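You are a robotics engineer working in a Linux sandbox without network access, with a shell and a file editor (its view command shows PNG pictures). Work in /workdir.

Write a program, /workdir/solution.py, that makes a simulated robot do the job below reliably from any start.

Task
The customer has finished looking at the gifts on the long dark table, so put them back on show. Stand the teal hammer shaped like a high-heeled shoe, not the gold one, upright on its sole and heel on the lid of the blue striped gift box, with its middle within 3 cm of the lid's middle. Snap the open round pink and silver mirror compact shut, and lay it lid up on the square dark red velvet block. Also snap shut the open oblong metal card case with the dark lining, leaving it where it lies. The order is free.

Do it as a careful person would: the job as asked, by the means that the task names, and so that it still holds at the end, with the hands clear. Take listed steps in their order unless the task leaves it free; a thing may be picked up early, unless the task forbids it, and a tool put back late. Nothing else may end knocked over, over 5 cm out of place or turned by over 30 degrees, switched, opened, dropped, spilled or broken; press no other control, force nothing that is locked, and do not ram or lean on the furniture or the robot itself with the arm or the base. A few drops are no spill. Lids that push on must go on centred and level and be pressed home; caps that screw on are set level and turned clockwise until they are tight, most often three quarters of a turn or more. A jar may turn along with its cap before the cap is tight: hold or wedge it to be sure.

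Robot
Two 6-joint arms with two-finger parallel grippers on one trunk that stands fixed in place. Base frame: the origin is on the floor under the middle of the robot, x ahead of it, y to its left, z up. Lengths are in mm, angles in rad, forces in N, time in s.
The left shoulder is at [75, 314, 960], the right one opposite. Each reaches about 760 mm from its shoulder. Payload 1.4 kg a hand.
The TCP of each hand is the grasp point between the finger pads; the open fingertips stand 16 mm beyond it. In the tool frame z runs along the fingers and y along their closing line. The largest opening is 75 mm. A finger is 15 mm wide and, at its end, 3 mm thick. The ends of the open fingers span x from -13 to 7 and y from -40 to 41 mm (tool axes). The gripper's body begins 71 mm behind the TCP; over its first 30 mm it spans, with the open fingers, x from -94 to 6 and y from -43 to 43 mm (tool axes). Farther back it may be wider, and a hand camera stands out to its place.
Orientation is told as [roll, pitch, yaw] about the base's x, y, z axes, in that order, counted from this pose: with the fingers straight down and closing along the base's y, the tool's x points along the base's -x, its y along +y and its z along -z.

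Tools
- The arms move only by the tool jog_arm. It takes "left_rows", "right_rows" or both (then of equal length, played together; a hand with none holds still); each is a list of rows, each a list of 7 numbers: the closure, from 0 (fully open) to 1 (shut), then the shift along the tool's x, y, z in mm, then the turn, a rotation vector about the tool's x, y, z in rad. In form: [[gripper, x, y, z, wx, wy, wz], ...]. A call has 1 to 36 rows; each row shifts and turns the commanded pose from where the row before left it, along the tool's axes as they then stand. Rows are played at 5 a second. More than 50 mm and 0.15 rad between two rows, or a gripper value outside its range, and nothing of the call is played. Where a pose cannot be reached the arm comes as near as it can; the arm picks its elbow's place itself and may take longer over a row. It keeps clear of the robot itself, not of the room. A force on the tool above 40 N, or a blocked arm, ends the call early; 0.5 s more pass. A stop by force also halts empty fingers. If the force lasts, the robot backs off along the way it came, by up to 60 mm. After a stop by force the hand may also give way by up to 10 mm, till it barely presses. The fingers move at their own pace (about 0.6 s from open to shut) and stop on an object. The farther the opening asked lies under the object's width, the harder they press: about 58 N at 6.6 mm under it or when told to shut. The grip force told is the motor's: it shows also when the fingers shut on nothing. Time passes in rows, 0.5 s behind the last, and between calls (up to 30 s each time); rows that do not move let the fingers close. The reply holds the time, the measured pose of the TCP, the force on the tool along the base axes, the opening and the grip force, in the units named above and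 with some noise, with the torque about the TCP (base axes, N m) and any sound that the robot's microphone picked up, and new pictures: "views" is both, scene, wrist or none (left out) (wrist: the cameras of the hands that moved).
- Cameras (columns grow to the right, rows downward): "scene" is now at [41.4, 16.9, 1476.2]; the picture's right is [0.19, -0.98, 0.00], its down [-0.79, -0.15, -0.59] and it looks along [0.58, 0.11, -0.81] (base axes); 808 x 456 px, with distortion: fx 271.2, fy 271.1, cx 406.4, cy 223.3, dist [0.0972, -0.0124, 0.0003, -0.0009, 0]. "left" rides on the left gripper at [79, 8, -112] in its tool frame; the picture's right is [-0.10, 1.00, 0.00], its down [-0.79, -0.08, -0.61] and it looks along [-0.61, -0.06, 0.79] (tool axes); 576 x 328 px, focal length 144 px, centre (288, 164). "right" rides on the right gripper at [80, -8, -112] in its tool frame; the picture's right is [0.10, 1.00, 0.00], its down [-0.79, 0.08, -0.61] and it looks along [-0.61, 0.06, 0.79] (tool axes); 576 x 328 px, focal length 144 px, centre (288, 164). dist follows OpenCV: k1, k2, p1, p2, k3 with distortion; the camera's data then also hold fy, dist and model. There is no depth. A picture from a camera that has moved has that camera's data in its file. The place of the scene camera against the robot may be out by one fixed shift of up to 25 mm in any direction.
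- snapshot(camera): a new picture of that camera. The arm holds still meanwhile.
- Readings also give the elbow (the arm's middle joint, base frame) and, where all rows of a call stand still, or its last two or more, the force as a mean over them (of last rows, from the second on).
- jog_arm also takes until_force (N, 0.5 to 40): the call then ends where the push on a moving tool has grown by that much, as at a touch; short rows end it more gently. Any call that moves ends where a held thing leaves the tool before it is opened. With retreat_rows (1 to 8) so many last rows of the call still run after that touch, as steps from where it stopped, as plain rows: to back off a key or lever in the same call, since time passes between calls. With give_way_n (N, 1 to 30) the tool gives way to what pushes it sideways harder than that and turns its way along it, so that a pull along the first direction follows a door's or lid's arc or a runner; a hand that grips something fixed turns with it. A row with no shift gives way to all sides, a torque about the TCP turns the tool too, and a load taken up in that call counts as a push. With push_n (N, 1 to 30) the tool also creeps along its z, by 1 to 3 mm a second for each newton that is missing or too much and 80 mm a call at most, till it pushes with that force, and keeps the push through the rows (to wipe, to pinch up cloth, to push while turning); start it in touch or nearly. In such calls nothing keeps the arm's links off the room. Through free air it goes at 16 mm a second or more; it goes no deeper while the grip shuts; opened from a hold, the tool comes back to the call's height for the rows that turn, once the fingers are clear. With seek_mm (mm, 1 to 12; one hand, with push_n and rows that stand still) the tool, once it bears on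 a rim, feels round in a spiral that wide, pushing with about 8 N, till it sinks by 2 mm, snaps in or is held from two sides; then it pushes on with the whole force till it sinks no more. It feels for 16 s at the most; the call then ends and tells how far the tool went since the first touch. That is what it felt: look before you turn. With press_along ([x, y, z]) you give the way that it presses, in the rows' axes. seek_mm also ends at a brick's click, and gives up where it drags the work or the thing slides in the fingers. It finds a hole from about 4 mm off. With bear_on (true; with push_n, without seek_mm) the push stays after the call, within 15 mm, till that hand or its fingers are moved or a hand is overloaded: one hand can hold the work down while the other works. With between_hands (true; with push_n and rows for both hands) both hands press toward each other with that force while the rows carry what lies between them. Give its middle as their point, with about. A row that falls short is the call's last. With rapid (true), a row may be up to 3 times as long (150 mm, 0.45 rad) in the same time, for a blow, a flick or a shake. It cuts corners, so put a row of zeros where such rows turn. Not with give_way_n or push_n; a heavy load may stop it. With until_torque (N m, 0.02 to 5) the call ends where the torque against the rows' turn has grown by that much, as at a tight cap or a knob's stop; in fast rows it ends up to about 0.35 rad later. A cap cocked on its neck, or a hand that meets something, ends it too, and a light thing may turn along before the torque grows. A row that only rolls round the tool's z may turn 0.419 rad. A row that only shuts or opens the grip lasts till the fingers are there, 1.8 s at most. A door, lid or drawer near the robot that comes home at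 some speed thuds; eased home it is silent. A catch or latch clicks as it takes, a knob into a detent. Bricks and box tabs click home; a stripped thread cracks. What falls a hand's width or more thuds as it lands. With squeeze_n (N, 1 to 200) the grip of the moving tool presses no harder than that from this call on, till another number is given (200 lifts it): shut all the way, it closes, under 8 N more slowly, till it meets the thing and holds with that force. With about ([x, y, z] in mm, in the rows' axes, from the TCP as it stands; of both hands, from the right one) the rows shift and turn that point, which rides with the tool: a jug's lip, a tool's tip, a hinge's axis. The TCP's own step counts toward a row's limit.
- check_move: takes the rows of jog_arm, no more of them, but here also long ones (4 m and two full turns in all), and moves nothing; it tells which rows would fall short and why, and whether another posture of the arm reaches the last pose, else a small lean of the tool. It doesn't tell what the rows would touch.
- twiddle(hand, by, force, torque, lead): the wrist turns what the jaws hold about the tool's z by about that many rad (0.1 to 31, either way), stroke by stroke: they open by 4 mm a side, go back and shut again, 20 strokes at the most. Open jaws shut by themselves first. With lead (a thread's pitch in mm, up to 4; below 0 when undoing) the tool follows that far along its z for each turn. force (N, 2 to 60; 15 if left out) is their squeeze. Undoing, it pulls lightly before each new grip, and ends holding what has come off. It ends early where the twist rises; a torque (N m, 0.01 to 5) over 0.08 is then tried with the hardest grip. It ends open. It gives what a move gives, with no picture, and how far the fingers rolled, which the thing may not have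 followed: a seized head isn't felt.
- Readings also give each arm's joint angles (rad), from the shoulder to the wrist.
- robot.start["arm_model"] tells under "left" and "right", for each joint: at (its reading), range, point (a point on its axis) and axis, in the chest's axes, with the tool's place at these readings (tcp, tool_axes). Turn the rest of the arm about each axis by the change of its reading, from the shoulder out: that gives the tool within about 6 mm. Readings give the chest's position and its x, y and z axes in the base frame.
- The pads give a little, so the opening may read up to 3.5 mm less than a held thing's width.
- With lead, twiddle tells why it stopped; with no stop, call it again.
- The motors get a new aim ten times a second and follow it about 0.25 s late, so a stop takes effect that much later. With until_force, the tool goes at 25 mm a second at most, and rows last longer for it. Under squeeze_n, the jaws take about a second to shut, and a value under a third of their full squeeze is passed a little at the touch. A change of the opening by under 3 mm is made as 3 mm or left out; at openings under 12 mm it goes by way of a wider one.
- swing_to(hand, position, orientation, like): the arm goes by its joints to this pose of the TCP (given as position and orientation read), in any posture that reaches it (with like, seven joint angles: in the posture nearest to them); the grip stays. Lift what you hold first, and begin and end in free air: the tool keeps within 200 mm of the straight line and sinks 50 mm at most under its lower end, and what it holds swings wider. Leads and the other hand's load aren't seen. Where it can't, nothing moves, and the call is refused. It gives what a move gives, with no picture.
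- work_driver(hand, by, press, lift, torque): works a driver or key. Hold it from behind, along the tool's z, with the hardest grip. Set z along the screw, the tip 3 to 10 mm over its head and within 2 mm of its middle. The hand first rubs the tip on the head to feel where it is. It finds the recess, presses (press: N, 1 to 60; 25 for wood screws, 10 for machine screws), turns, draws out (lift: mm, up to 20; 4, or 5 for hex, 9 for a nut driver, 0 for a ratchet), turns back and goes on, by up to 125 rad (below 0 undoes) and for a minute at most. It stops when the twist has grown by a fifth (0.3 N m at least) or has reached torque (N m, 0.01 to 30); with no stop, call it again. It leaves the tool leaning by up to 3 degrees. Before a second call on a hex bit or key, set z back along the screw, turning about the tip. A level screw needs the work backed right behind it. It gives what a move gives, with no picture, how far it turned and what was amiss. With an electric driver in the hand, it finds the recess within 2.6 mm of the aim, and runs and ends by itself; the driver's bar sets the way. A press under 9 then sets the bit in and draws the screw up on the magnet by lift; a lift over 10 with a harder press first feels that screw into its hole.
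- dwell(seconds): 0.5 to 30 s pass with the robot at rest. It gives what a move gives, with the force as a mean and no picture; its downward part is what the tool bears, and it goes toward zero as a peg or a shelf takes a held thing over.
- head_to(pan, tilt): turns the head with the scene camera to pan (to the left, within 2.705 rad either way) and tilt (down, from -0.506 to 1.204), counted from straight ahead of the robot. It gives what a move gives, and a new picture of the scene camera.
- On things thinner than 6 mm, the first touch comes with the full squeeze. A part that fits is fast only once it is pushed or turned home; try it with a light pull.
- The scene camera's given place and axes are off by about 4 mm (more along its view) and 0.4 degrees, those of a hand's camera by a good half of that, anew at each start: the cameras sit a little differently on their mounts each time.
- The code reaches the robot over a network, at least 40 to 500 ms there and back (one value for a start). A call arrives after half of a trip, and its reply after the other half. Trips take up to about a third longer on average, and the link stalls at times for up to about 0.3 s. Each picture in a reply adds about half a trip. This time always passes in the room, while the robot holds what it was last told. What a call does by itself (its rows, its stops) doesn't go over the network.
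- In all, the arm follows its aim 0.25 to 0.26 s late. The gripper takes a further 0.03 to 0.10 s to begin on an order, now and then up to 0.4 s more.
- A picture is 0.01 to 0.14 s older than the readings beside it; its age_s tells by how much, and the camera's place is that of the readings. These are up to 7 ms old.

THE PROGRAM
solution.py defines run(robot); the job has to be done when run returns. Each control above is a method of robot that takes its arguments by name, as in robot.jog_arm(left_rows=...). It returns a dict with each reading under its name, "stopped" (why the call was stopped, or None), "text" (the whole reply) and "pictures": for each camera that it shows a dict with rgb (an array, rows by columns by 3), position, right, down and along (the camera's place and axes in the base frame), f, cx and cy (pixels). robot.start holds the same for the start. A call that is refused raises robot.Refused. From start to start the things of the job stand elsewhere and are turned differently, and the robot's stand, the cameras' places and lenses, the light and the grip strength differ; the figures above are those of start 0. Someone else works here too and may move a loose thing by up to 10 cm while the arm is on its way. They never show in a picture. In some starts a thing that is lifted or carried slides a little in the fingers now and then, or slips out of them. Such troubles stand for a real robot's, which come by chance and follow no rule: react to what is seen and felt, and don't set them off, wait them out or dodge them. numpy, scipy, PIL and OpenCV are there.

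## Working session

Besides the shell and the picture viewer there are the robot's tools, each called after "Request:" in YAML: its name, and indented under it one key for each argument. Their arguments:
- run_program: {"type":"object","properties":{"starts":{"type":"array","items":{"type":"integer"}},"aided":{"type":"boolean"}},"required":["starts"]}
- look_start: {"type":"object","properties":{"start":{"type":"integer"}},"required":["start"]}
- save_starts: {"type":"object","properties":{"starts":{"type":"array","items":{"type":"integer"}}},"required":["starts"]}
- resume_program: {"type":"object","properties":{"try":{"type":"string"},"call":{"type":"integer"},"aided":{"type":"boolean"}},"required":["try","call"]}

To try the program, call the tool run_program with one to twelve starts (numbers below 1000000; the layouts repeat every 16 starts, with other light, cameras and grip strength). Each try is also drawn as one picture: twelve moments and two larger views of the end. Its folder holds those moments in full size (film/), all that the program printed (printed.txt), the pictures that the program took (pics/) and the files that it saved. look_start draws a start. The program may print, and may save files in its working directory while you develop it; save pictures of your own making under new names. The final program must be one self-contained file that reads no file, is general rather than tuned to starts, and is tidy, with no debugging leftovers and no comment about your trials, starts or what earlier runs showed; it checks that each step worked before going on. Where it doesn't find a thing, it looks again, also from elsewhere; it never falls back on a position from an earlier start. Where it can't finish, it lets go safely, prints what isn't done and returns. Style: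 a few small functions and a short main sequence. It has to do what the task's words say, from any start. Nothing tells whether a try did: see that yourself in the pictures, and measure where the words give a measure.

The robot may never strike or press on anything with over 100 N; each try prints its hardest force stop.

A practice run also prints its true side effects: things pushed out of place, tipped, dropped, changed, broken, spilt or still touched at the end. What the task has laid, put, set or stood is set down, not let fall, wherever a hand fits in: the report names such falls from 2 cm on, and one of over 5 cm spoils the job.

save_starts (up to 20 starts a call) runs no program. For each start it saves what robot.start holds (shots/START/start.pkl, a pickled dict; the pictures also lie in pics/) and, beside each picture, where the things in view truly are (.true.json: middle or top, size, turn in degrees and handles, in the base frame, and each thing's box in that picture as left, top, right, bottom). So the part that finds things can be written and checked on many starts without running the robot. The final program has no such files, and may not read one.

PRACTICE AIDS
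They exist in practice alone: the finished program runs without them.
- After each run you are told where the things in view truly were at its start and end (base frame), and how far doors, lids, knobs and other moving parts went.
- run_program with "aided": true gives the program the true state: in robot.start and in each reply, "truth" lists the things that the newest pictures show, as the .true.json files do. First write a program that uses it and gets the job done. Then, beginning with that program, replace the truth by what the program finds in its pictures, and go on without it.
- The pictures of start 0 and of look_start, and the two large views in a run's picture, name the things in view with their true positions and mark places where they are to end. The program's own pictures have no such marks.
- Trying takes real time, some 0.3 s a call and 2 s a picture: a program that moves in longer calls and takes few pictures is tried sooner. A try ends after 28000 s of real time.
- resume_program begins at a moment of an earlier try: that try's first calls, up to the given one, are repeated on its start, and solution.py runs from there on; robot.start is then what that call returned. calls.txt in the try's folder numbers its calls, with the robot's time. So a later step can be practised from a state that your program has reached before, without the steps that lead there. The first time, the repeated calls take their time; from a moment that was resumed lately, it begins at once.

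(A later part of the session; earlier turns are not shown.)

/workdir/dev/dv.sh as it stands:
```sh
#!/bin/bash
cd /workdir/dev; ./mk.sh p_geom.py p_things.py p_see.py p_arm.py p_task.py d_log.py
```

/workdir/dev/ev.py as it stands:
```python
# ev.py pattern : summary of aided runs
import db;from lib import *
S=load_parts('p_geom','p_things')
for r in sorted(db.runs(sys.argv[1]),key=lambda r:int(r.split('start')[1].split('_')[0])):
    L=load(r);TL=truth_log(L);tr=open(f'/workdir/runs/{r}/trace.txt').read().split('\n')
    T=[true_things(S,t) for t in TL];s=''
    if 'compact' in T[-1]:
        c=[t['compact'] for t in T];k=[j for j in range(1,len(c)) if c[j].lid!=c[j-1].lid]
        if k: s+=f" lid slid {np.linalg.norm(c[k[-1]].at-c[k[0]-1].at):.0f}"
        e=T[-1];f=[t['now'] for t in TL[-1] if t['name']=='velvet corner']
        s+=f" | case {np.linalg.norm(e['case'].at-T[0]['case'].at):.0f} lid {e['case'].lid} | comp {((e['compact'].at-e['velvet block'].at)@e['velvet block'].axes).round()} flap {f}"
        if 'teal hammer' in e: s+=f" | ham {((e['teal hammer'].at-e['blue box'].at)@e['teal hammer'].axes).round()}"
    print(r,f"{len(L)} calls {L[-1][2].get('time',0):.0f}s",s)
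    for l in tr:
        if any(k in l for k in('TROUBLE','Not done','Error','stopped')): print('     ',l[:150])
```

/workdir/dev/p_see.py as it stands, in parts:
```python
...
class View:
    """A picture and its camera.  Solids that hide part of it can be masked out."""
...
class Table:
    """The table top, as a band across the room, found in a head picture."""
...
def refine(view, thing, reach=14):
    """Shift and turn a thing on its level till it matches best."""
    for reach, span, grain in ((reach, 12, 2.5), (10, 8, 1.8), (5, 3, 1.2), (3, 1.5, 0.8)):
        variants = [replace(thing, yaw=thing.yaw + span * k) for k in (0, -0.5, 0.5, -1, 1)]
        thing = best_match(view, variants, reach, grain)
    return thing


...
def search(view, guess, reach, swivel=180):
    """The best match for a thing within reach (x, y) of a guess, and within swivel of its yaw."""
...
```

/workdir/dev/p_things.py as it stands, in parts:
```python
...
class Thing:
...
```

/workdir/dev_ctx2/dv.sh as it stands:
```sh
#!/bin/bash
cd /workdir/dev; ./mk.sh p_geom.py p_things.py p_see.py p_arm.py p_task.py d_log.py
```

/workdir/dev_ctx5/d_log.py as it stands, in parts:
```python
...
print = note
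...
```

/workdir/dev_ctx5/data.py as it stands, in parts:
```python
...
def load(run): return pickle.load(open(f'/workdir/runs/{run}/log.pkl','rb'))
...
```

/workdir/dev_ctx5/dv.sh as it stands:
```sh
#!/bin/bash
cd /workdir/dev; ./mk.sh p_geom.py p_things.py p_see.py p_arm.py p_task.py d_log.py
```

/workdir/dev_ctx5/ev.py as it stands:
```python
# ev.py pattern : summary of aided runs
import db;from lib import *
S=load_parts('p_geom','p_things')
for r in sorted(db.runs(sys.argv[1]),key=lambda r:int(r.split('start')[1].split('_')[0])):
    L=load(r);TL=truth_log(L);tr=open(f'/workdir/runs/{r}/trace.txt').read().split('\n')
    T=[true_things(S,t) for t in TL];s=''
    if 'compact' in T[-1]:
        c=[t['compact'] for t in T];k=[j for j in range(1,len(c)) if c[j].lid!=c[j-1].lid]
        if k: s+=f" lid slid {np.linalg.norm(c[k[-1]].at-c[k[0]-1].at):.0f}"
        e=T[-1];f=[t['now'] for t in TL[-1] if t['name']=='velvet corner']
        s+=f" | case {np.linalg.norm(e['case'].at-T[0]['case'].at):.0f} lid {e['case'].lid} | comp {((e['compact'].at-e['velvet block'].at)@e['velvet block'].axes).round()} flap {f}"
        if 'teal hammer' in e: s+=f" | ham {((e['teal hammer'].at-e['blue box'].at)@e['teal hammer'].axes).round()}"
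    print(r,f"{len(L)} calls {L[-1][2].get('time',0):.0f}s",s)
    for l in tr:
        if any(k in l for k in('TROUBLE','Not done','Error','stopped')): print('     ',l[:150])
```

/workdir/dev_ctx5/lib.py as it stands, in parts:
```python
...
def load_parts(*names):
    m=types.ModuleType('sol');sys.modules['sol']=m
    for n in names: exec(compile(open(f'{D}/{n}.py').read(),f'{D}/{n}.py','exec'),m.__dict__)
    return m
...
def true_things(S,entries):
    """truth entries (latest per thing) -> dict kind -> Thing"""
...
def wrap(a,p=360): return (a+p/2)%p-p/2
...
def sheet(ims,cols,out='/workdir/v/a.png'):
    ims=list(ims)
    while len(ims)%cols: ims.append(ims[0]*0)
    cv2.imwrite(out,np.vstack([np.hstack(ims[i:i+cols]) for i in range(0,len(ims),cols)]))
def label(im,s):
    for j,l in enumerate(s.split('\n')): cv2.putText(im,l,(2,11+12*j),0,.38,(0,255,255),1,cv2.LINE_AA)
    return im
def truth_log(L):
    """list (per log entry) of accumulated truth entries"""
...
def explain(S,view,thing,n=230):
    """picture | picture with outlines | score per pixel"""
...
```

Request:
run_program:
  starts: [300,301,304,307,219,305]
  aided: true

```text
start 300: the program ran to its end; ended at 519 s after 222 calls; force stops 0; side effects: none; picture: runs/029_start300/film.png
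truly, at the start (base frame, mm): shoe hammer middle [522.0, 268.0, 798.0], turned 0.0 degrees; stock box lid middle [590.0, 89.0, 823.0], turned -90.0 degrees; pink mirror compact lid middle [380.0, -253.0, 793.0], turned to 100.1 degrees (shut 0.0, open 115.0); mirror compact middle [415.0, -247.0, 763.0], turned 99.0 degrees; velvet plinth middle [461.0, -116.0, 775.0], turned 11.0 degrees; teal card case lid middle [430.0, 132.0, 803.0], turned to 100.0 degrees (shut 0.0, open 115.0); velvet corner middle [486.0, -80.0, 791.0], turned to 14.0 degrees (shut 0.0, open 26.0); shoe hammer middle [555.0, 459.0, 798.0], turned 0.0 degrees; card case middle [430.0, 89.0, 765.0], turned -90.0 degrees; stock box lid middle [550.0, -476.0, 815.0], turned -89.0 degrees
truly, at the end (base frame, mm): shoe hammer middle [597.0, 80.0, 871.0], turned -60.0 degrees; stock box lid middle [591.0, 89.0, 823.0], turned -90.0 degrees; pink mirror compact lid middle [455.0, -123.0, 800.0], turned to -0.0 degrees (shut 0.0, open 115.0); mirror compact middle [455.0, -123.0, 793.0], turned 115.0 degrees; velvet plinth middle [461.0, -116.0, 775.0], turned 11.0 degrees; teal card case lid middle [430.0, 89.0, 773.0], turned to -0.0 degrees (shut 0.0, open 115.0); order pad middle [470.0, 776.0, 766.0], turned -86.0 degrees; shoe hammer middle [555.0, 459.0, 798.0], turned 0.0 degrees
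truly, parts that move: pink mirror compact lid turns from 0 (shut) to 115 (open) degrees: 100.1 at the start, -0 to 100.1 on the way, -0 at the end; teal card case lid turns from 0 (shut) to 115 (open) degrees: 100 at the start, -0 to 100 on the way, -0 at the end; velvet corner turns from 0 (shut) to 26 (open) degrees: 14 at the start, 14 to 14 on the way, 14 at the end; brass tack slides from 0 (shut) to 9 (open) mm: 0 at the start, 0 to 0 on the way, 0 at the end

start 301: the program ran to its end; ended at 517 s after 222 calls; force stops 0; side effects: none; picture: runs/029_start301/film.png
truly, at the start (base frame, mm): shoe hammer middle [573.0, 205.0, 798.0], turned 0.0 degrees; stock box lid middle [723.0, 80.0, 823.0], turned -90.0 degrees; pink mirror compact lid middle [629.0, -27.0, 793.0], turned to 100.1 degrees (shut 0.0, open 115.0); mirror compact middle [594.0, -30.0, 763.0], turned -85.0 degrees; velvet plinth middle [698.0, -154.0, 775.0], turned 101.0 degrees; teal card case lid middle [563.0, 123.0, 803.0], turned to 100.0 degrees (shut 0.0, open 115.0); card case middle [563.0, 80.0, 765.0], turned -90.0 degrees; velvet corner middle [662.0, -130.0, 791.0], turned to 14.0 degrees (shut 0.0, open 26.0); order pad middle [520.0, 726.0, 766.0], turned -86.0 degrees; shoe hammer middle [688.0, 450.0, 798.0], turned 0.0 degrees
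truly, at the end (base frame, mm): shoe hammer middle [726.0, 81.0, 871.0], turned -47.0 degrees; stock box lid middle [723.0, 80.0, 823.0], turned -90.0 degrees; pink mirror compact lid middle [698.0, -166.0, 800.0], turned to -0.0 degrees (shut 0.0, open 115.0); velvet plinth middle [698.0, -154.0, 775.0], turned 101.0 degrees; teal card case lid middle [563.0, 79.0, 773.0], turned to -0.0 degrees (shut 0.0, open 115.0)
truly, parts that move: pink mirror compact lid turns from 0 (shut) to 115 (open) degrees: 100.1 at the start, -0 to 100.1 on the way, -0 at the end; teal card case lid turns from 0 (shut) to 115 (open) degrees: 100 at the start, -0 to 100 on the way, -0 at the end; velvet corner turns from 0 (shut) to 26 (open) degrees: 14 at the start, 14 to 14 on the way, 14 at the end; brass tack slides from 0 (shut) to 9 (open) mm: 0 at the start, 0 to 0 on the way, 0 at the end

start 304: the program ran to its end; ended at 504 s after 217 calls; force stops 0; side effects: none; picture: runs/029_start304/film.png
truly, at the start (base frame, mm): shoe hammer middle [522.0, 503.0, 798.0], turned 0.0 degrees; stock box lid middle [540.0, 202.0, 823.0], turned -90.0 degrees; pink mirror compact lid middle [453.0, -72.0, 793.0], turned to 100.1 degrees (shut 0.0, open 115.0); mirror compact middle [442.0, -105.0, 763.0], turned -19.0 degrees; velvet plinth middle [601.0, -16.0, 775.0], turned -152.0 degrees; teal card case lid middle [380.0, 245.0, 803.0], turned to 100.0 degrees (shut 0.0, open 115.0); card case middle [380.0, 202.0, 765.0], turned -90.0 degrees; stock box middle [540.0, 202.0, 794.0], turned -90.0 degrees; velvet corner middle [589.0, -58.0, 791.0], turned to 14.0 degrees (shut 0.0, open 26.0); shoe hammer middle [505.0, 572.0, 798.0], turned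 0.0 degrees
truly, at the end (base frame, mm): shoe hammer middle [544.0, 198.0, 871.0], turned -60.0 degrees; stock box lid middle [540.0, 202.0, 823.0], turned -90.0 degrees; pink mirror compact lid middle [606.0, -11.0, 800.0], turned to -0.0 degrees (shut 0.0, open 115.0); mirror compact middle [606.0, -10.0, 793.0], turned -14.0 degrees; velvet plinth middle [601.0, -16.0, 775.0], turned -151.0 degrees; teal card case lid middle [381.0, 201.0, 773.0], turned to -0.0 degrees (shut 0.0, open 115.0); shoe hammer middle [505.0, 572.0, 798.0], turned 0.0 degrees; order pad middle [420.0, 726.0, 766.0], turned -86.0 degrees; stock box lid middle [500.0, -526.0, 815.0], turned -89.0 degrees; stock box middle [500.0, -526.0, 790.0], turned -89.0 degrees
truly, parts that move: pink mirror compact lid turns from 0 (shut) to 115 (open) degrees: 100.1 at the start, -0 to 100.1 on the way, -0 at the end; teal card case lid turns from 0 (shut) to 115 (open) degrees: 100 at the start, -0 to 100 on the way, -0 at the end; velvet corner turns from 0 (shut) to 26 (open) degrees: 14 at the start, 14 to 14 on the way, 14 at the end; brass tack slides from 0 (shut) to 9 (open) mm: 0 at the start, 0 to 0 on the way, 0 at the end

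start 307: the program ran to its end; ended at 519 s after 220 calls; force stops 0; side effects: none; picture: runs/029_start307/film.png
truly, at the start (base frame, mm): shoe hammer middle [686.0, 121.0, 798.0], turned 0.0 degrees; stock box lid middle [640.0, -66.0, 823.0], turned -90.0 degrees; pink mirror compact lid middle [546.0, -388.0, 793.0], turned to 100.1 degrees (shut 0.0, open 115.0); mirror compact middle [513.0, -378.0, 763.0], turned -107.0 degrees; velvet plinth middle [714.0, -361.0, 775.0], turned 146.0 degrees; teal card case lid middle [480.0, -23.0, 803.0], turned to 100.0 degrees (shut 0.0, open 115.0); shoe hammer middle [605.0, 304.0, 798.0], turned 0.0 degrees; card case middle [480.0, -66.0, 765.0], turned -90.0 degrees; stock box lid middle [600.0, -526.0, 815.0], turned -89.0 degrees
truly, at the end (base frame, mm): shoe hammer middle [647.0, -74.0, 871.0], turned -55.0 degrees; stock box lid middle [640.0, -66.0, 823.0], turned -90.0 degrees; pink mirror compact lid middle [720.0, -358.0, 800.0], turned to -0.0 degrees (shut 0.0, open 115.0); velvet plinth middle [714.0, -361.0, 775.0], turned 146.0 degrees; teal card case lid middle [482.0, -69.0, 773.0], turned to -0.0 degrees (shut 0.0, open 115.0)
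truly, parts that move: pink mirror compact lid turns from 0 (shut) to 115 (open) degrees: 100.1 at the start, -0 to 100.1 on the way, -0 at the end; teal card case lid turns from 0 (shut) to 115 (open) degrees: 100 at the start, -0 to 100 on the way, -0 at the end; velvet corner turns from 0 (shut) to 26 (open) degrees: 14 at the start, 13.9 to 14 on the way, 13.9 at the end; brass tack slides from 0 (shut) to 9 (open) mm: 0 at the start, 0 to 0 on the way, 0 at the end

start 219: the program ran to its end; ended at 859 s after 249 calls; force stops 0; side effects: none; picture: runs/029_start219/film.png
truly, at the start (base frame, mm): shoe hammer middle [541.0, 379.0, 798.0], turned 0.0 degrees; stock box lid middle [678.0, 80.0, 823.0], turned -90.0 degrees; pink mirror compact lid middle [618.0, -178.0, 793.0], turned to 100.1 degrees (shut 0.0, open 115.0); mirror compact middle [603.0, -146.0, 763.0], turned -155.0 degrees; velvet plinth middle [687.0, -290.0, 775.0], turned 52.0 degrees; teal card case lid middle [518.0, 123.0, 803.0], turned to 100.0 degrees (shut 0.0, open 115.0); shoe hammer middle [643.0, 450.0, 798.0], turned 0.0 degrees; card case middle [518.0, 80.0, 765.0], turned -90.0 degrees; order pad middle [470.0, 726.0, 766.0], turned -86.0 degrees; velvet corner middle [682.0, -247.0, 791.0], turned to 14.0 degrees (shut 0.0, open 26.0)
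truly, at the end (base frame, mm): shoe hammer middle [683.0, 77.0, 871.0], turned -56.0 degrees; stock box lid middle [678.0, 80.0, 823.0], turned -90.0 degrees; pink mirror compact lid middle [683.0, -297.0, 800.0], turned to -0.0 degrees (shut 0.0, open 115.0); mirror compact middle [683.0, -297.0, 793.0], turned 115.0 degrees; velvet plinth middle [687.0, -290.0, 775.0], turned 52.0 degrees; teal card case lid middle [518.0, 80.0, 773.0], turned to -0.0 degrees (shut 0.0, open 115.0); order pad middle [470.0, 726.0, 766.0], turned -86.0 degrees
truly, parts that move: pink mirror compact lid turns from 0 (shut) to 115 (open) degrees: 100.1 at the start, -0 to 100.1 on the way, -0 at the end; teal card case lid turns from 0 (shut) to 115 (open) degrees: 100 at the start, -0 to 100 on the way, -0 at the end; velvet corner turns from 0 (shut) to 26 (open) degrees: 14 at the start, 14 to 14 on the way, 14 at the end; brass tack slides from 0 (shut) to 9 (open) mm: 0 at the start, 0 to 0 on the way, 0 at the end

start 305: the program ran to its end; ended at 591 s after 227 calls; force stops 0; side effects: none; picture: runs/029_start305/film.png
truly, at the start (base frame, mm): shoe hammer middle [414.0, 474.0, 798.0], turned 0.0 degrees; stock box lid middle [540.0, 183.0, 823.0], turned -90.0 degrees; pink mirror compact lid middle [438.0, -18.0, 793.0], turned to 100.1 degrees (shut 0.0, open 115.0); mirror compact middle [429.0, -52.0, 763.0], turned -14.0 degrees; velvet plinth middle [541.0, -115.0, 775.0], turned -160.0 degrees; teal card case lid middle [380.0, 226.0, 803.0], turned to 100.0 degrees (shut 0.0, open 115.0); card case middle [380.0, 183.0, 765.0], turned -90.0 degrees; stock box middle [540.0, 183.0, 794.0], turned -90.0 degrees; velvet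 corner middle [523.0, -155.0, 791.0], turned to 14.0 degrees (shut 0.0, open 26.0); shoe hammer middle [505.0, 553.0, 798.0], turned 0.0 degrees
truly, at the end (base frame, mm): shoe hammer middle [549.0, 173.0, 871.0], turned -60.0 degrees; stock box lid middle [541.0, 182.0, 823.0], turned -90.0 degrees; pink mirror compact lid middle [543.0, -109.0, 800.0], turned to -0.0 degrees (shut 0.0, open 115.0); mirror compact middle [543.0, -109.0, 793.0], turned -23.0 degrees; velvet plinth middle [541.0, -115.0, 775.0], turned -160.0 degrees; teal card case lid middle [380.0, 182.0, 773.0], turned to -0.0 degrees (shut 0.0, open 115.0); order pad middle [420.0, 726.0, 766.0], turned -86.0 degrees; shoe hammer middle [505.0, 553.0, 798.0], turned 0.0 degrees; stock box lid middle [500.0, -526.0, 815.0], turned -89.0 degrees; stock box middle [500.0, -526.0, 790.0], turned -89.0 degrees
truly, parts that move: pink mirror compact lid turns from 0 (shut) to 115 (open) degrees: 100.1 at the start, -0 to 100.1 on the way, -0 at the end; teal card case lid turns from 0 (shut) to 115 (open) degrees: 100 at the start, -0 to 100 on the way, -0 at the end; velvet corner turns from 0 (shut) to 26 (open) degrees: 14 at the start, 13.9 to 14 on the way, 13.9 at the end; brass tack slides from 0 (shut) to 9 (open) mm: 0 at the start, 0 to 0 on the way, 0 at the end
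```

```bash
cd /workdir/dev && python3 ev.py '029*'; grep -v "^[0-9]* *\(plan\|touch\|check\)" ../runs/029_start219/trace.txt | cut -c1-120 | sed -n '20,120p'
```

```text
029_start219 250 calls 859s  lid slid 14 | case 0 lid 0 | comp [-8. -1. 30.] flap [14.0] | ham [ 5.  2. 73.]
      23 TROUBLE forced
      81 TROUBLE forced
      89 TROUBLE there is no sign of the compact
      92 TROUBLE there is no sign of the compact
      95 TROUBLE there is no sign of the compact
029_start300 223 calls 518s  lid slid 1 | case 0 lid 0 | comp [-7. -6. 30.] flap [14.0] | ham [11.  1. 73.]
      23 TROUBLE forced
      76 TROUBLE forced
029_start301 223 calls 517s  lid slid 1 | case 1 lid 0 | comp [-12.   1.  30.] flap [14.0] | ham [ 1.  3. 73.]
      25 TROUBLE forced
      81 TROUBLE forced
029_start304 218 calls 504s  lid slid 6 | case 1 lid 0 | comp [-7. -3. 30.] flap [14.0] | ham [ 5.  1. 73.]
      24 TROUBLE forced
      78 TROUBLE forced
029_start305 228 calls 591s  lid slid 12 | case 1 lid 0 | comp [-4. -5. 30.] flap [13.9] | ham [12.  2. 73.]
      25 TROUBLE forced
      78 TROUBLE forced
029_start307 221 calls 519s  lid slid 2 | case 3 lid 0 | comp [-4. -6. 30.] flap [13.9] | ham [11.  1. 73.]
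      23 TROUBLE forced
      74 TROUBLE forced
58 spot case case (516 69 760) yaw -91 lid 0 fit 0.71 shown 1.00 rise -12.7
58 cut at 42.1
65 spot compact compact (612 -142 760) yaw 110 lid 100 fit 0.76 shown 1.00 rise 0.0
81 TROUBLE forced
81 Setback with the compact: forced.
83 forgot compact
89 TROUBLE there is no sign of the compact
89 Setback with the compact: there is no sign of the compact.
89 forgot compact
92 TROUBLE there is no sign of the compact
92 Setback with the compact: there is no sign of the compact.
95 TROUBLE there is no sign of the compact
95 Setback with the compact: there is no sign of the compact.
95 forgot compact
98 survey blue box (669 70 760) yaw -90 lid 0 fit 0.64 shown 0.83
98 survey teal hammer (535 392 760) yaw -1 lid 0 fit 0.66 shown 1.00
98 survey gold hammer (637 461 760) yaw -1 lid 0 fit 0.46 shown 1.00
98 survey velvet block (690 -288 760) yaw 52 lid 0 fit 0.59 shown 1.00
98 survey case (516 69 760) yaw -91 lid 0 fit 0.71 shown 1.00
98 survey compact (598 -116 760) yaw -10 lid 100 fit 0.33 shown 1.00
101 spot compact compact (607 -119 760) yaw 117 lid 72 fit 0.38 shown 1.00 rise 0.0
104 spot compact compact (608 -123 760) yaw 116 lid 72 fit 0.38 shown 1.00 rise 0.0
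107 spot compact compact (610 -126 760) yaw 6 lid 100 fit 0.34 shown 1.00 rise 0.0
110 spot compact compact (610 -126 760) yaw 108 lid 55 fit 0.83 shown 1.00 rise 0.0
126   ! click
139 spot compact compact (603 -131 760) yaw 113 lid 0 fit 0.87 shown 1.00 rise 0.0
142 spot block velvet block (691 -293 760) yaw 51 lid 0 fit 0.72 shown 1.00 rise -1.3
145 spot compact compact (602 -129 760) yaw 112 lid 0 fit 0.86 shown 1.00 rise -1.3
163 picked 53.1
174 spot block velvet block (687 -293 760) yaw 50 lid 0 fit 0.65 shown 1.00 rise -3.6
186 forgot compact
189 survey blue box (691 95 760) yaw -87 lid 0 fit 0.75 shown 0.85
189 survey teal hammer (535 392 760) yaw -1 lid 0 fit 0.66 shown 1.00
189 survey gold hammer (637 461 760) yaw -1 lid 0 fit 0.46 shown 1.00
189 survey velvet block (687 -293 760) yaw 50 lid 0 fit 0.65 shown 1.00
189 survey case (516 69 760) yaw -91 lid 0 fit 0.71 shown 1.00
189 survey compact (678 -281 790) yaw 17 lid 0 fit 0.82 shown 1.00
193 spot compact compact (685 -296 790) yaw 49 lid 0 fit 0.66 shown 1.00 rise -3.6
201 spot box blue box (678 74 760) yaw -90 lid 0 fit 0.78 shown 0.99 rise -10.7
204 spot hammer teal hammer (541 383 760) yaw 0 lid 0 fit 0.72 shown 1.00 rise -1.4
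216 picked 28.4
223 MISS left [8.8 1.8 6.5]
227 spot box blue box (677 71 760) yaw -91 lid 0 fit 0.75 shown 0.67 rise -10.7
238 forgot hammer
242 survey blue box (677 71 760) yaw -91 lid 0 fit 0.75 shown 0.67
242 survey teal hammer (678 93 833) yaw -56 lid 0 fit 0.50 shown 1.00
242 survey gold hammer (637 461 760) yaw -1 lid 0 fit 0.46 shown 1.00
242 survey velvet block (688 -290 760) yaw 52 lid 0 fit 0.45 shown 0.63
242 survey case (516 69 760) yaw -91 lid 0 fit 0.71 shown 1.00
242 survey compact (685 -296 790) yaw 49 lid 0 fit 0.66 shown 1.00
246 spot hammer teal hammer (684 72 833) yaw -55 lid 0 fit 0.55 shown 1.00 rise -10.2
```

```bash
cd /workdir/dev && cat > u17.py <<'E'
# u17.py run:call... : head view of the compact, explained
import db;from lib import *
S=load_parts('p_geom','p_things','p_see','p_arm','p_task');ims=[]
for a in sys.argv[1:]:
    run,i=a.split(':');i=int(i);L=load(run);TL=truth_log(L)
    first=[o['pictures']['scene'] for n,k,o in L[1:] if 'scene' in o.get('pictures',{})][0]
    j=[j for j,(n,k,o) in enumerate(L) if n=='head_to' and j<=i][-1];p=L[j][2]['pictures']['scene'];T=true_things(S,TL[j])
    v=S.View(p,S.Table(S.View(first)));t=T['compact']
    print(run,j,L[j][1],'true',t.at.round(),round(t.yaw),t.lid)
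    for lid in (100.,72.,50.,35.,0.):
        r=S.search(v,S.Thing('compact',t.at,lid=lid),30);print('   ',lid,r.at.round(),round(wrap(r.yaw)),'score %d fit %.2f'%(r.score,r.fit))
    r=S.refine(v,t,30);print('   true lid',r.at.round(),round(wrap(r.yaw)),'score %d fit %.2f'%(r.score,r.fit))
    ims.append(label(explain(S,v,r,200),f'{run[9:]} {j} {r.fit:.2f}'))
sheet(ims,2)
E
python3 u17.py 029_start219:87 029_start219:88 029_start219:89 029_start219:98
```

```text
029_start219 87 {'pan': 0.1, 'tilt': 0.95} true [ 601. -132.  760.] -248 59
    100.0 [ 599. -118.  760.] -10 score 690 fit 0.28
    72.0 [ 596. -109.  760.] 120 score 747 fit 0.21
    50.0 [ 597. -116.  760.] 168 score 198 fit 0.06
    35.0 [ 591. -119.  760.] -164 score 20 fit 0.01
    0.0 [ 595. -120.  760.] 89 score -599 fit -0.16
   true lid [ 598. -115.  760.] 111 score 1032 fit 0.29
029_start219 88 {'pan': 0.55, 'tilt': 0.95} true [ 601. -132.  760.] -248 59
    100.0 [ 600. -118.  760.] 14 score 538 fit 0.19
    72.0 [ 598. -110.  760.] 111 score 372 fit 0.11
    50.0 [ 600. -120.  760.] 155 score -103 fit -0.03
    35.0 [ 600. -119.  760.] 149 score -535 fit -0.15
    0.0 [ 595. -119.  760.] -49 score -925 fit -0.25
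   true lid [ 599. -119.  760.] 122 score 571 fit 0.17
029_start219 89 {'pan': -0.4, 'tilt': 0.95} true [ 601. -132.  760.] -248 59
    100.0 [ 597. -112.  760.] 26 score 1002 fit 0.34
    72.0 [ 595. -105.  760.] 122 score 909 fit 0.26
    50.0 [ 598. -114.  760.] 112 score 823 fit 0.21
    35.0 [ 596. -113.  760.] 159 score 71 fit 0.02
    0.0 [ 593. -114.  760.] -50 score -438 fit -0.12
   true lid [ 597. -112.  760.] 109 score 1247 fit 0.34
029_start219 98 {'pan': -0.4, 'tilt': 0.95} true [ 601. -132.  760.] -248 59
    100.0 [ 599. -117.  760.] -14 score 810 fit 0.33
    72.0 [ 595. -105.  760.] 122 score 951 fit 0.27
    50.0 [ 598. -114.  760.] 112 score 816 fit 0.21
    35.0 [ 595. -112.  760.] 163 score 109 fit 0.03
    0.0 [ 593. -114.  760.] -50 score -418 fit -0.11
   true lid [ 596. -112.  760.] 112 score 1249 fit 0.34
```

View /workdir/v/a.png

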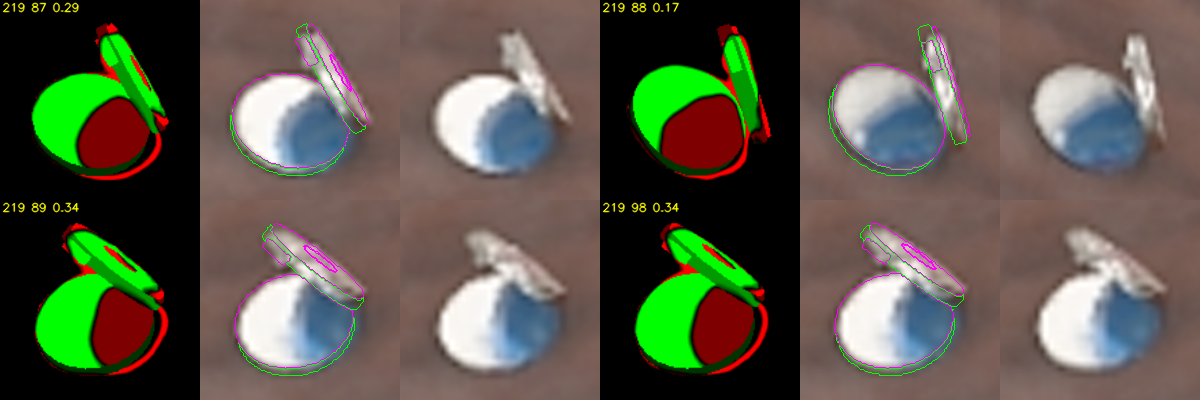

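```bash
cd /workdir/dev && ./dv.sh; cp -r /workdir/dev /workdir/dev_ctx7 2>/dev/null
```

```text
1148 ../solution.py
```

Request:
run_program:
  starts: [432,429,403,431,451,411,427,443,459,475]
  aided: true

```text
start 432: the program ran to its end; ended at 377 s after 201 calls; force stops 0; side effects: none; picture: runs/030_start432/film.png
truly, at the start (base frame, mm): shoe hammer middle [522.0, 503.0, 798.0], turned 0.0 degrees; stock box lid middle [540.0, 202.0, 823.0], turned -90.0 degrees; pink mirror compact lid middle [453.0, -72.0, 793.0], turned to 100.1 degrees (shut 0.0, open 115.0); mirror compact middle [442.0, -105.0, 763.0], turned -19.0 degrees; velvet plinth middle [601.0, -16.0, 775.0], turned -152.0 degrees; teal card case lid middle [380.0, 245.0, 803.0], turned to 100.0 degrees (shut 0.0, open 115.0); card case middle [380.0, 202.0, 765.0], turned -90.0 degrees; stock box middle [540.0, 202.0, 794.0], turned -90.0 degrees; velvet corner middle [589.0, -58.0, 791.0], turned to 14.0 degrees (shut 0.0, open 26.0); shoe hammer middle [505.0, 572.0, 798.0], turned 0.0 degrees
truly, at the end (base frame, mm): shoe hammer middle [544.0, 196.0, 871.0], turned -65.0 degrees; stock box lid middle [540.0, 202.0, 823.0], turned -90.0 degrees; pink mirror compact lid middle [603.0, -9.0, 800.0], turned to -0.0 degrees (shut 0.0, open 115.0); mirror compact middle [603.0, -8.0, 793.0], turned -15.0 degrees; velvet plinth middle [601.0, -16.0, 775.0], turned -152.0 degrees; teal card case lid middle [380.0, 202.0, 773.0], turned to -0.0 degrees (shut 0.0, open 115.0); shoe hammer middle [505.0, 572.0, 798.0], turned 0.0 degrees; order pad middle [420.0, 726.0, 766.0], turned -86.0 degrees; stock box lid middle [500.0, -526.0, 815.0],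 turned -89.0 degrees; stock box middle [500.0, -526.0, 790.0], turned -89.0 degrees
truly, parts that move: pink mirror compact lid turns from 0 (shut) to 115 (open) degrees: 100.1 at the start, -0 to 100.1 on the way, -0 at the end; teal card case lid turns from 0 (shut) to 115 (open) degrees: 100 at the start, -0 to 100 on the way, -0 at the end; velvet corner turns from 0 (shut) to 26 (open) degrees: 14 at the start, 14 to 14 on the way, 14 at the end; brass tack slides from 0 (shut) to 9 (open) mm: 0 at the start, 0 to 0 on the way, 0 at the end

start 429: the program ran to its end; ended at 355 s after 174 calls; force stops 0; side effects: none; picture: runs/030_start429/film.png
truly, at the start (base frame, mm): shoe hammer middle [573.0, 205.0, 798.0], turned 0.0 degrees; stock box lid middle [723.0, 80.0, 823.0], turned -90.0 degrees; pink mirror compact lid middle [629.0, -27.0, 793.0], turned to 100.1 degrees (shut 0.0, open 115.0); mirror compact middle [594.0, -30.0, 763.0], turned -85.0 degrees; velvet plinth middle [698.0, -154.0, 775.0], turned 101.0 degrees; teal card case lid middle [563.0, 123.0, 803.0], turned to 100.0 degrees (shut 0.0, open 115.0); card case middle [563.0, 80.0, 765.0], turned -90.0 degrees; velvet corner middle [662.0, -130.0, 791.0], turned to 14.0 degrees (shut 0.0, open 26.0); order pad middle [520.0, 726.0, 766.0], turned -86.0 degrees; shoe hammer middle [688.0, 450.0, 798.0], turned 0.0 degrees
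truly, at the end (base frame, mm): shoe hammer middle [730.0, 83.0, 871.0], turned -51.0 degrees; stock box lid middle [723.0, 80.0, 823.0], turned -90.0 degrees; pink mirror compact lid middle [700.0, -162.0, 800.0], turned to -0.0 degrees (shut 0.0, open 115.0); velvet plinth middle [698.0, -154.0, 775.0], turned 101.0 degrees; teal card case lid middle [563.0, 79.0, 773.0], turned to -0.0 degrees (shut 0.0, open 115.0)
truly, parts that move: pink mirror compact lid turns from 0 (shut) to 115 (open) degrees: 100.1 at the start, -0 to 101.6 on the way, -0 at the end; teal card case lid turns from 0 (shut) to 115 (open) degrees: 100 at the start, -0 to 100 on the way, -0 at the end; velvet corner turns from 0 (shut) to 26 (open) degrees: 14 at the start, 13.9 to 14 on the way, 13.9 at the end; brass tack slides from 0 (shut) to 9 (open) mm: 0 at the start, 0 to 0 on the way, 0 at the end

start 403: the program ran to its end; ended at 375 s after 183 calls; force stops 0; side effects: none; picture: runs/030_start403/film.png
truly, at the start (base frame, mm): shoe hammer middle [686.0, 121.0, 798.0], turned 0.0 degrees; stock box lid middle [640.0, -66.0, 823.0], turned -90.0 degrees; pink mirror compact lid middle [546.0, -389.0, 793.0], turned to 100.1 degrees (shut 0.0, open 115.0); mirror compact middle [513.0, -378.0, 763.0], turned -107.0 degrees; velvet plinth middle [714.0, -361.0, 775.0], turned 146.0 degrees; teal card case lid middle [480.0, -23.0, 803.0], turned to 100.0 degrees (shut 0.0, open 115.0); shoe hammer middle [605.0, 304.0, 798.0], turned 0.0 degrees; card case middle [480.0, -66.0, 765.0], turned -90.0 degrees; velvet corner middle [671.0, -369.0, 791.0], turned to 14.0 degrees (shut 0.0, open 26.0); stock box middle [640.0, -66.0, 794.0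], turned -90.0 degrees; stock box lid middle [600.0, -526.0, 815.0], turned -89.0 degrees
truly, at the end (base frame, mm): shoe hammer middle [649.0, -74.0, 871.0], turned -55.0 degrees; stock box lid middle [640.0, -66.0, 823.0], turned -90.0 degrees; pink mirror compact lid middle [715.0, -359.0, 800.0], turned to -0.0 degrees (shut 0.0, open 115.0); mirror compact middle [715.0, -359.0, 793.0], turned 125.0 degrees; velvet plinth middle [714.0, -361.0, 775.0], turned 146.0 degrees; teal card case lid middle [482.0, -67.0, 773.0], turned to -0.0 degrees (shut 0.0, open 115.0)
truly, parts that move: pink mirror compact lid turns from 0 (shut) to 115 (open) degrees: 100.1 at the start, -0 to 100.1 on the way, -0 at the end; teal card case lid turns from 0 (shut) to 115 (open) degrees: 100 at the start, -0 to 100 on the way, -0 at the end; velvet corner turns from 0 (shut) to 26 (open) degrees: 14 at the start, 13.9 to 14 on the way, 13.9 at the end; brass tack slides from 0 (shut) to 9 (open) mm: 0 at the start, 0 to 0 on the way, 0 at the end

start 431: the program ran to its end; ended at 319 s after 173 calls; force stops 0; side effects: none; picture: runs/030_start431/film.png
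truly, at the start (base frame, mm): shoe hammer middle [454.0, 485.0, 798.0], turned 0.0 degrees; stock box lid middle [540.0, 201.0, 823.0], turned -90.0 degrees; pink mirror compact lid middle [441.0, 35.0, 793.0], turned to 100.1 degrees (shut 0.0, open 115.0); mirror compact middle [465.0, 10.0, 763.0], turned 44.0 degrees; velvet plinth middle [627.0, 36.0, 775.0], turned 40.0 degrees; teal card case lid middle [380.0, 244.0, 803.0], turned to 100.0 degrees (shut 0.0, open 115.0); shoe hammer middle [505.0, 571.0, 798.0], turned 0.0 degrees; card case middle [380.0, 201.0, 765.0], turned -90.0 degrees; order pad middle [420.0, 776.0, 766.0], turned -86.0 degrees; stock box middle [540.0, 201.0, 794.0], turned -90.0 degrees; velvet corner middle [631.0, 79.0, 791.0], turned to 14.0 degrees (shut 0.0, open 26.0)
truly, at the end (base frame, mm): shoe hammer middle [547.0, 194.0, 871.0], turned -65.0 degrees; stock box lid middle [540.0, 201.0, 823.0], turned -90.0 degrees; pink mirror compact lid middle [626.0, 30.0, 800.0], turned to -0.0 degrees (shut 0.0, open 115.0); mirror compact middle [626.0, 30.0, 793.0], turned 68.0 degrees; velvet plinth middle [627.0, 36.0, 775.0], turned 40.0 degrees; teal card case lid middle [380.0, 201.0, 773.0], turned to -0.0 degrees (shut 0.0, open 115.0); shoe hammer middle [505.0, 571.0, 798.0], turned 0.0 degrees; order pad middle [420.0, 776.0, 766.0], turned -86.0 degrees; stock box lid middle [500.0, -476.0, 815.0], turned -89.0 degrees; stock box middle [500.0, -476.0, 790.0], turned -89.0 degrees
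truly, parts that move: pink mirror compact lid turns from 0 (shut) to 115 (open) degrees: 100.1 at the start, -0 to 100.1 on the way, -0 at the end; teal card case lid turns from 0 (shut) to 115 (open) degrees: 100 at the start, -0 to 100 on the way, -0 at the end; velvet corner turns from 0 (shut) to 26 (open) degrees: 14 at the start, 14 to 14 on the way, 14 at the end; brass tack slides from 0 (shut) to 9 (open) mm: 0 at the start, 0 to 0 on the way, 0 at the end

start 451: the program ran to its end; ended at 382 s after 173 calls; force stops 0; side effects: none; picture: runs/030_start451/film.png
truly, at the start (base frame, mm): shoe hammer middle [686.0, 121.0, 798.0], turned 0.0 degrees; stock box lid middle [640.0, -66.0, 823.0], turned -90.0 degrees; pink mirror compact lid middle [546.0, -389.0, 793.0], turned to 100.1 degrees (shut 0.0, open 115.0); mirror compact middle [513.0, -378.0, 763.0], turned -107.0 degrees; velvet plinth middle [714.0, -361.0, 775.0], turned 146.0 degrees; teal card case lid middle [480.0, -23.0, 803.0], turned to 100.0 degrees (shut 0.0, open 115.0); shoe hammer middle [605.0, 304.0, 798.0], turned 0.0 degrees; card case middle [480.0, -66.0, 765.0], turned -90.0 degrees; stock box lid middle [600.0, -526.0, 815.0], turned -89.0 degrees; velvet corner middle [671.0, -369.0, 791.0], turned to 14.0 degrees (shut 0.0, open 26.0)
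truly, at the end (base frame, mm): shoe hammer middle [648.0, -72.0, 871.0], turned -56.0 degrees; stock box lid middle [640.0, -66.0, 823.0], turned -90.0 degrees; pink mirror compact lid middle [714.0, -356.0, 800.0], turned to -0.0 degrees (shut 0.0, open 115.0); velvet plinth middle [714.0, -361.0, 775.0], turned 146.0 degrees; teal card case lid middle [481.0, -67.0, 773.0], turned to -0.0 degrees (shut 0.0, open 115.0)
truly, parts that move: pink mirror compact lid turns from 0 (shut) to 115 (open) degrees: 100.1 at the start, -0 to 100.1 on the way, -0 at the end; teal card case lid turns from 0 (shut) to 115 (open) degrees: 100 at the start, -0 to 100 on the way, -0 at the end; velvet corner turns from 0 (shut) to 26 (open) degrees: 14 at the start, 13.9 to 14 on the way, 13.9 at the end; brass tack slides from 0 (shut) to 9 (open) mm: 0 at the start, 0 to 0 on the way, 0 at the end

start 411: the program ran to its end; ended at 355 s after 179 calls; force stops 0; side effects: none; picture: runs/030_start411/film.png
truly, at the start (base frame, mm): shoe hammer middle [541.0, 379.0, 798.0], turned 0.0 degrees; stock box lid middle [678.0, 80.0, 823.0], turned -90.0 degrees; pink mirror compact lid middle [618.0, -178.0, 793.0], turned to 100.1 degrees (shut 0.0, open 115.0); mirror compact middle [603.0, -146.0, 763.0], turned -155.0 degrees; velvet plinth middle [687.0, -290.0, 775.0], turned 52.0 degrees; teal card case lid middle [518.0, 123.0, 803.0], turned to 100.0 degrees (shut 0.0, open 115.0); shoe hammer middle [643.0, 450.0, 798.0], turned 0.0 degrees; card case middle [518.0, 80.0, 765.0], turned -90.0 degrees; order pad middle [470.0, 726.0, 766.0], turned -86.0 degrees; velvet corner middle [682.0, -247.0, 791.0], turned to 14.0 degrees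 (shut 0.0, open 26.0)
truly, at the end (base frame, mm): shoe hammer middle [680.0, 78.0, 871.0], turned -56.0 degrees; stock box lid middle [678.0, 80.0, 823.0], turned -90.0 degrees; pink mirror compact lid middle [682.0, -298.0, 800.0], turned to -0.0 degrees (shut 0.0, open 115.0); mirror compact middle [682.0, -298.0, 793.0], turned 113.0 degrees; velvet plinth middle [687.0, -290.0, 775.0], turned 52.0 degrees; teal card case lid middle [519.0, 79.0, 773.0], turned to -0.0 degrees (shut 0.0, open 115.0); order pad middle [470.0, 726.0, 766.0], turned -86.0 degrees; stock box lid middle [550.0, -526.0, 815.0], turned -89.0 degrees
truly, parts that move: pink mirror compact lid turns from 0 (shut) to 115 (open) degrees: 100.1 at the start, -0 to 100.1 on the way, -0 at the end; teal card case lid turns from 0 (shut) to 115 (open) degrees: 100 at the start, -0 to 100 on the way, -0 at the end; velvet corner turns from 0 (shut) to 26 (open) degrees: 14 at the start, 14 to 14 on the way, 14 at the end; brass tack slides from 0 (shut) to 9 (open) mm: 0 at the start, 0 to 0 on the way, 0 at the end

start 427: the program ran to its end; ended at 367 s after 173 calls; force stops 0; side effects: none; picture: runs/030_start427/film.png
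truly, at the start (base frame, mm): shoe hammer middle [541.0, 379.0, 798.0], turned 0.0 degrees; stock box lid middle [678.0, 80.0, 823.0], turned -90.0 degrees; pink mirror compact lid middle [618.0, -178.0, 793.0], turned to 100.1 degrees (shut 0.0, open 115.0); mirror compact middle [603.0, -146.0, 763.0], turned -155.0 degrees; velvet plinth middle [687.0, -290.0, 775.0], turned 52.0 degrees; teal card case lid middle [518.0, 123.0, 803.0], turned to 100.0 degrees (shut 0.0, open 115.0); shoe hammer middle [643.0, 450.0, 798.0], turned 0.0 degrees; order pad middle [470.0, 726.0, 766.0], turned -86.0 degrees; card case middle [518.0, 80.0, 765.0], turned -90.0 degrees
truly, at the end (base frame, mm): shoe hammer middle [685.0, 79.0, 871.0], turned -56.0 degrees; stock box lid middle [678.0, 80.0, 823.0], turned -90.0 degrees; pink mirror compact lid middle [685.0, -302.0, 800.0], turned to -0.0 degrees (shut 0.0, open 115.0); mirror compact middle [685.0, -302.0, 793.0], turned 109.0 degrees; velvet plinth middle [687.0, -290.0, 775.0], turned 52.0 degrees; teal card case lid middle [518.0, 80.0, 773.0], turned to -0.0 degrees (shut 0.0, open 115.0); order pad middle [470.0, 726.0, 766.0], turned -86.0 degrees; stock box lid middle [550.0, -526.0, 815.0], turned -89.0 degrees
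truly, parts that move: pink mirror compact lid turns from 0 (shut) to 115 (open) degrees: 100.1 at the start, -0 to 100.1 on the way, -0 at the end; teal card case lid turns from 0 (shut) to 115 (open) degrees: 100 at the start, -0 to 100 on the way, -0 at the end; velvet corner turns from 0 (shut) to 26 (open) degrees: 14 at the start, 13.9 to 14 on the way, 13.9 at the end; brass tack slides from 0 (shut) to 9 (open) mm: 0 at the start, 0 to 0 on the way, 0 at the end

start 443: the program ran to its end; ended at 358 s after 171 calls; force stops 0; side effects: none; picture: runs/030_start443/film.png
truly, at the start (base frame, mm): shoe hammer middle [541.0, 379.0, 798.0], turned 0.0 degrees; stock box lid middle [678.0, 80.0, 823.0], turned -90.0 degrees; pink mirror compact lid middle [618.0, -178.0, 793.0], turned to 100.1 degrees (shut 0.0, open 115.0); mirror compact middle [603.0, -146.0, 763.0], turned -155.0 degrees; velvet plinth middle [687.0, -290.0, 775.0], turned 52.0 degrees; teal card case lid middle [518.0, 123.0, 803.0], turned to 100.0 degrees (shut 0.0, open 115.0); card case middle [518.0, 80.0, 765.0], turned -90.0 degrees; stock box middle [678.0, 80.0, 794.0], turned -90.0 degrees; velvet corner middle [682.0, -247.0, 791.0], turned to 14.0 degrees (shut 0.0, open 26.0)
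truly, at the end (base frame, mm): shoe hammer middle [686.0, 77.0, 871.0], turned -56.0 degrees; stock box lid middle [678.0, 80.0, 823.0], turned -90.0 degrees; pink mirror compact lid middle [685.0, -300.0, 800.0], turned to -0.0 degrees (shut 0.0, open 115.0); mirror compact middle [685.0, -300.0, 793.0], turned 116.0 degrees; velvet plinth middle [687.0, -290.0, 775.0], turned 52.0 degrees; teal card case lid middle [519.0, 78.0, 773.0], turned to -0.0 degrees (shut 0.0, open 115.0); order pad middle [470.0, 726.0, 766.0], turned -86.0 degrees; stock box lid middle [550.0, -526.0, 815.0], turned -89.0 degrees
truly, parts that move: pink mirror compact lid turns from 0 (shut) to 115 (open) degrees: 100.1 at the start, -0 to 100.1 on the way, -0 at the end; teal card case lid turns from 0 (shut) to 115 (open) degrees: 100 at the start, -0 to 100 on the way, -0 at the end; velvet corner turns from 0 (shut) to 26 (open) degrees: 14 at the start, 14 to 14 on the way, 14 at the end; brass tack slides from 0 (shut) to 9 (open) mm: 0 at the start, 0 to 0 on the way, 0 at the end

start 459: the program ran to its end; ended at 529 s after 249 calls; force stops 0; side effects: none; picture: runs/030_start459/film.png
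truly, at the start (base frame, mm): shoe hammer middle [541.0, 379.0, 798.0], turned 0.0 degrees; stock box lid middle [678.0, 80.0, 823.0], turned -90.0 degrees; pink mirror compact lid middle [618.0, -178.0, 793.0], turned to 100.1 degrees (shut 0.0, open 115.0); mirror compact middle [603.0, -146.0, 763.0], turned -155.0 degrees; velvet plinth middle [687.0, -290.0, 775.0], turned 52.0 degrees; teal card case lid middle [518.0, 123.0, 803.0], turned to 100.0 degrees (shut 0.0, open 115.0); shoe hammer middle [643.0, 450.0, 798.0], turned 0.0 degrees; card case middle [518.0, 80.0, 765.0], turned -90.0 degrees; order pad middle [470.0, 726.0, 766.0], turned -86.0 degrees; velvet corner middle [682.0, -247.0, 791.0], turned to 14.0 degrees (shut 0.0, open 26.0)
truly, at the end (base frame, mm): shoe hammer middle [681.0, 82.0, 871.0], turned -57.0 degrees; stock box lid middle [678.0, 80.0, 823.0], turned -90.0 degrees; pink mirror compact lid middle [698.0, -304.0, 800.0], turned to -0.0 degrees (shut 0.0, open 115.0); velvet plinth middle [687.0, -290.0, 775.0], turned 52.0 degrees; teal card case lid middle [518.0, 80.0, 773.0], turned to -0.0 degrees (shut 0.0, open 115.0); order pad middle [470.0, 726.0, 766.0], turned -86.0 degrees; stock box lid middle [550.0, -526.0, 815.0], turned -89.0 degrees
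truly, parts that move: pink mirror compact lid turns from 0 (shut) to 115 (open) degrees: 100.1 at the start, -0 to 100.1 on the way, -0 at the end; teal card case lid turns from 0 (shut) to 115 (open) degrees: 100 at the start, -0 to 100 on the way, -0 at the end; velvet corner turns from 0 (shut) to 26 (open) degrees: 14 at the start, 14 to 14 on the way, 14 at the end; brass tack slides from 0 (shut) to 9 (open) mm: 0 at the start, 0 to 0 on the way, 0 at the end

start 475: the program ran to its end; ended at 363 s after 177 calls; force stops 0; side effects: none; picture: runs/030_start475/film.png
truly, at the start (base frame, mm): shoe hammer middle [541.0, 379.0, 798.0], turned 0.0 degrees; stock box lid middle [678.0, 80.0, 823.0], turned -90.0 degrees; pink mirror compact lid middle [618.0, -178.0, 793.0], turned to 100.1 degrees (shut 0.0, open 115.0); mirror compact middle [603.0, -146.0, 763.0], turned -155.0 degrees; velvet plinth middle [687.0, -290.0, 775.0], turned 52.0 degrees; teal card case lid middle [518.0, 123.0, 803.0], turned to 100.0 degrees (shut 0.0, open 115.0); shoe hammer middle [643.0, 450.0, 798.0], turned 0.0 degrees; order pad middle [470.0, 726.0, 766.0], turned -86.0 degrees; card case middle [518.0, 80.0, 765.0], turned -90.0 degrees
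truly, at the end (base frame, mm): shoe hammer middle [685.0, 78.0, 871.0], turned -57.0 degrees; stock box lid middle [678.0, 80.0, 823.0], turned -90.0 degrees; pink mirror compact lid middle [684.0, -300.0, 800.0], turned to -0.0 degrees (shut 0.0, open 115.0); mirror compact middle [683.0, -301.0, 793.0], turned 110.0 degrees; velvet plinth middle [687.0, -290.0, 775.0], turned 52.0 degrees; teal card case lid middle [518.0, 80.0, 773.0], turned to -0.0 degrees (shut 0.0, open 115.0); order pad middle [470.0, 726.0, 766.0], turned -86.0 degrees; stock box lid middle [550.0, -526.0, 815.0], turned -89.0 degrees
truly, parts that move: pink mirror compact lid turns from 0 (shut) to 115 (open) degrees: 100.1 at the start, -0 to 100.1 on the way, -0 at the end; teal card case lid turns from 0 (shut) to 115 (open) degrees: 100 at the start, -0 to 100 on the way, -0 at the end; velvet corner turns from 0 (shut) to 26 (open) degrees: 14 at the start, 14 to 14 on the way, 14 at the end; brass tack slides from 0 (shut) to 9 (open) mm: 0 at the start, 0 to 0 on the way, 0 at the end
```

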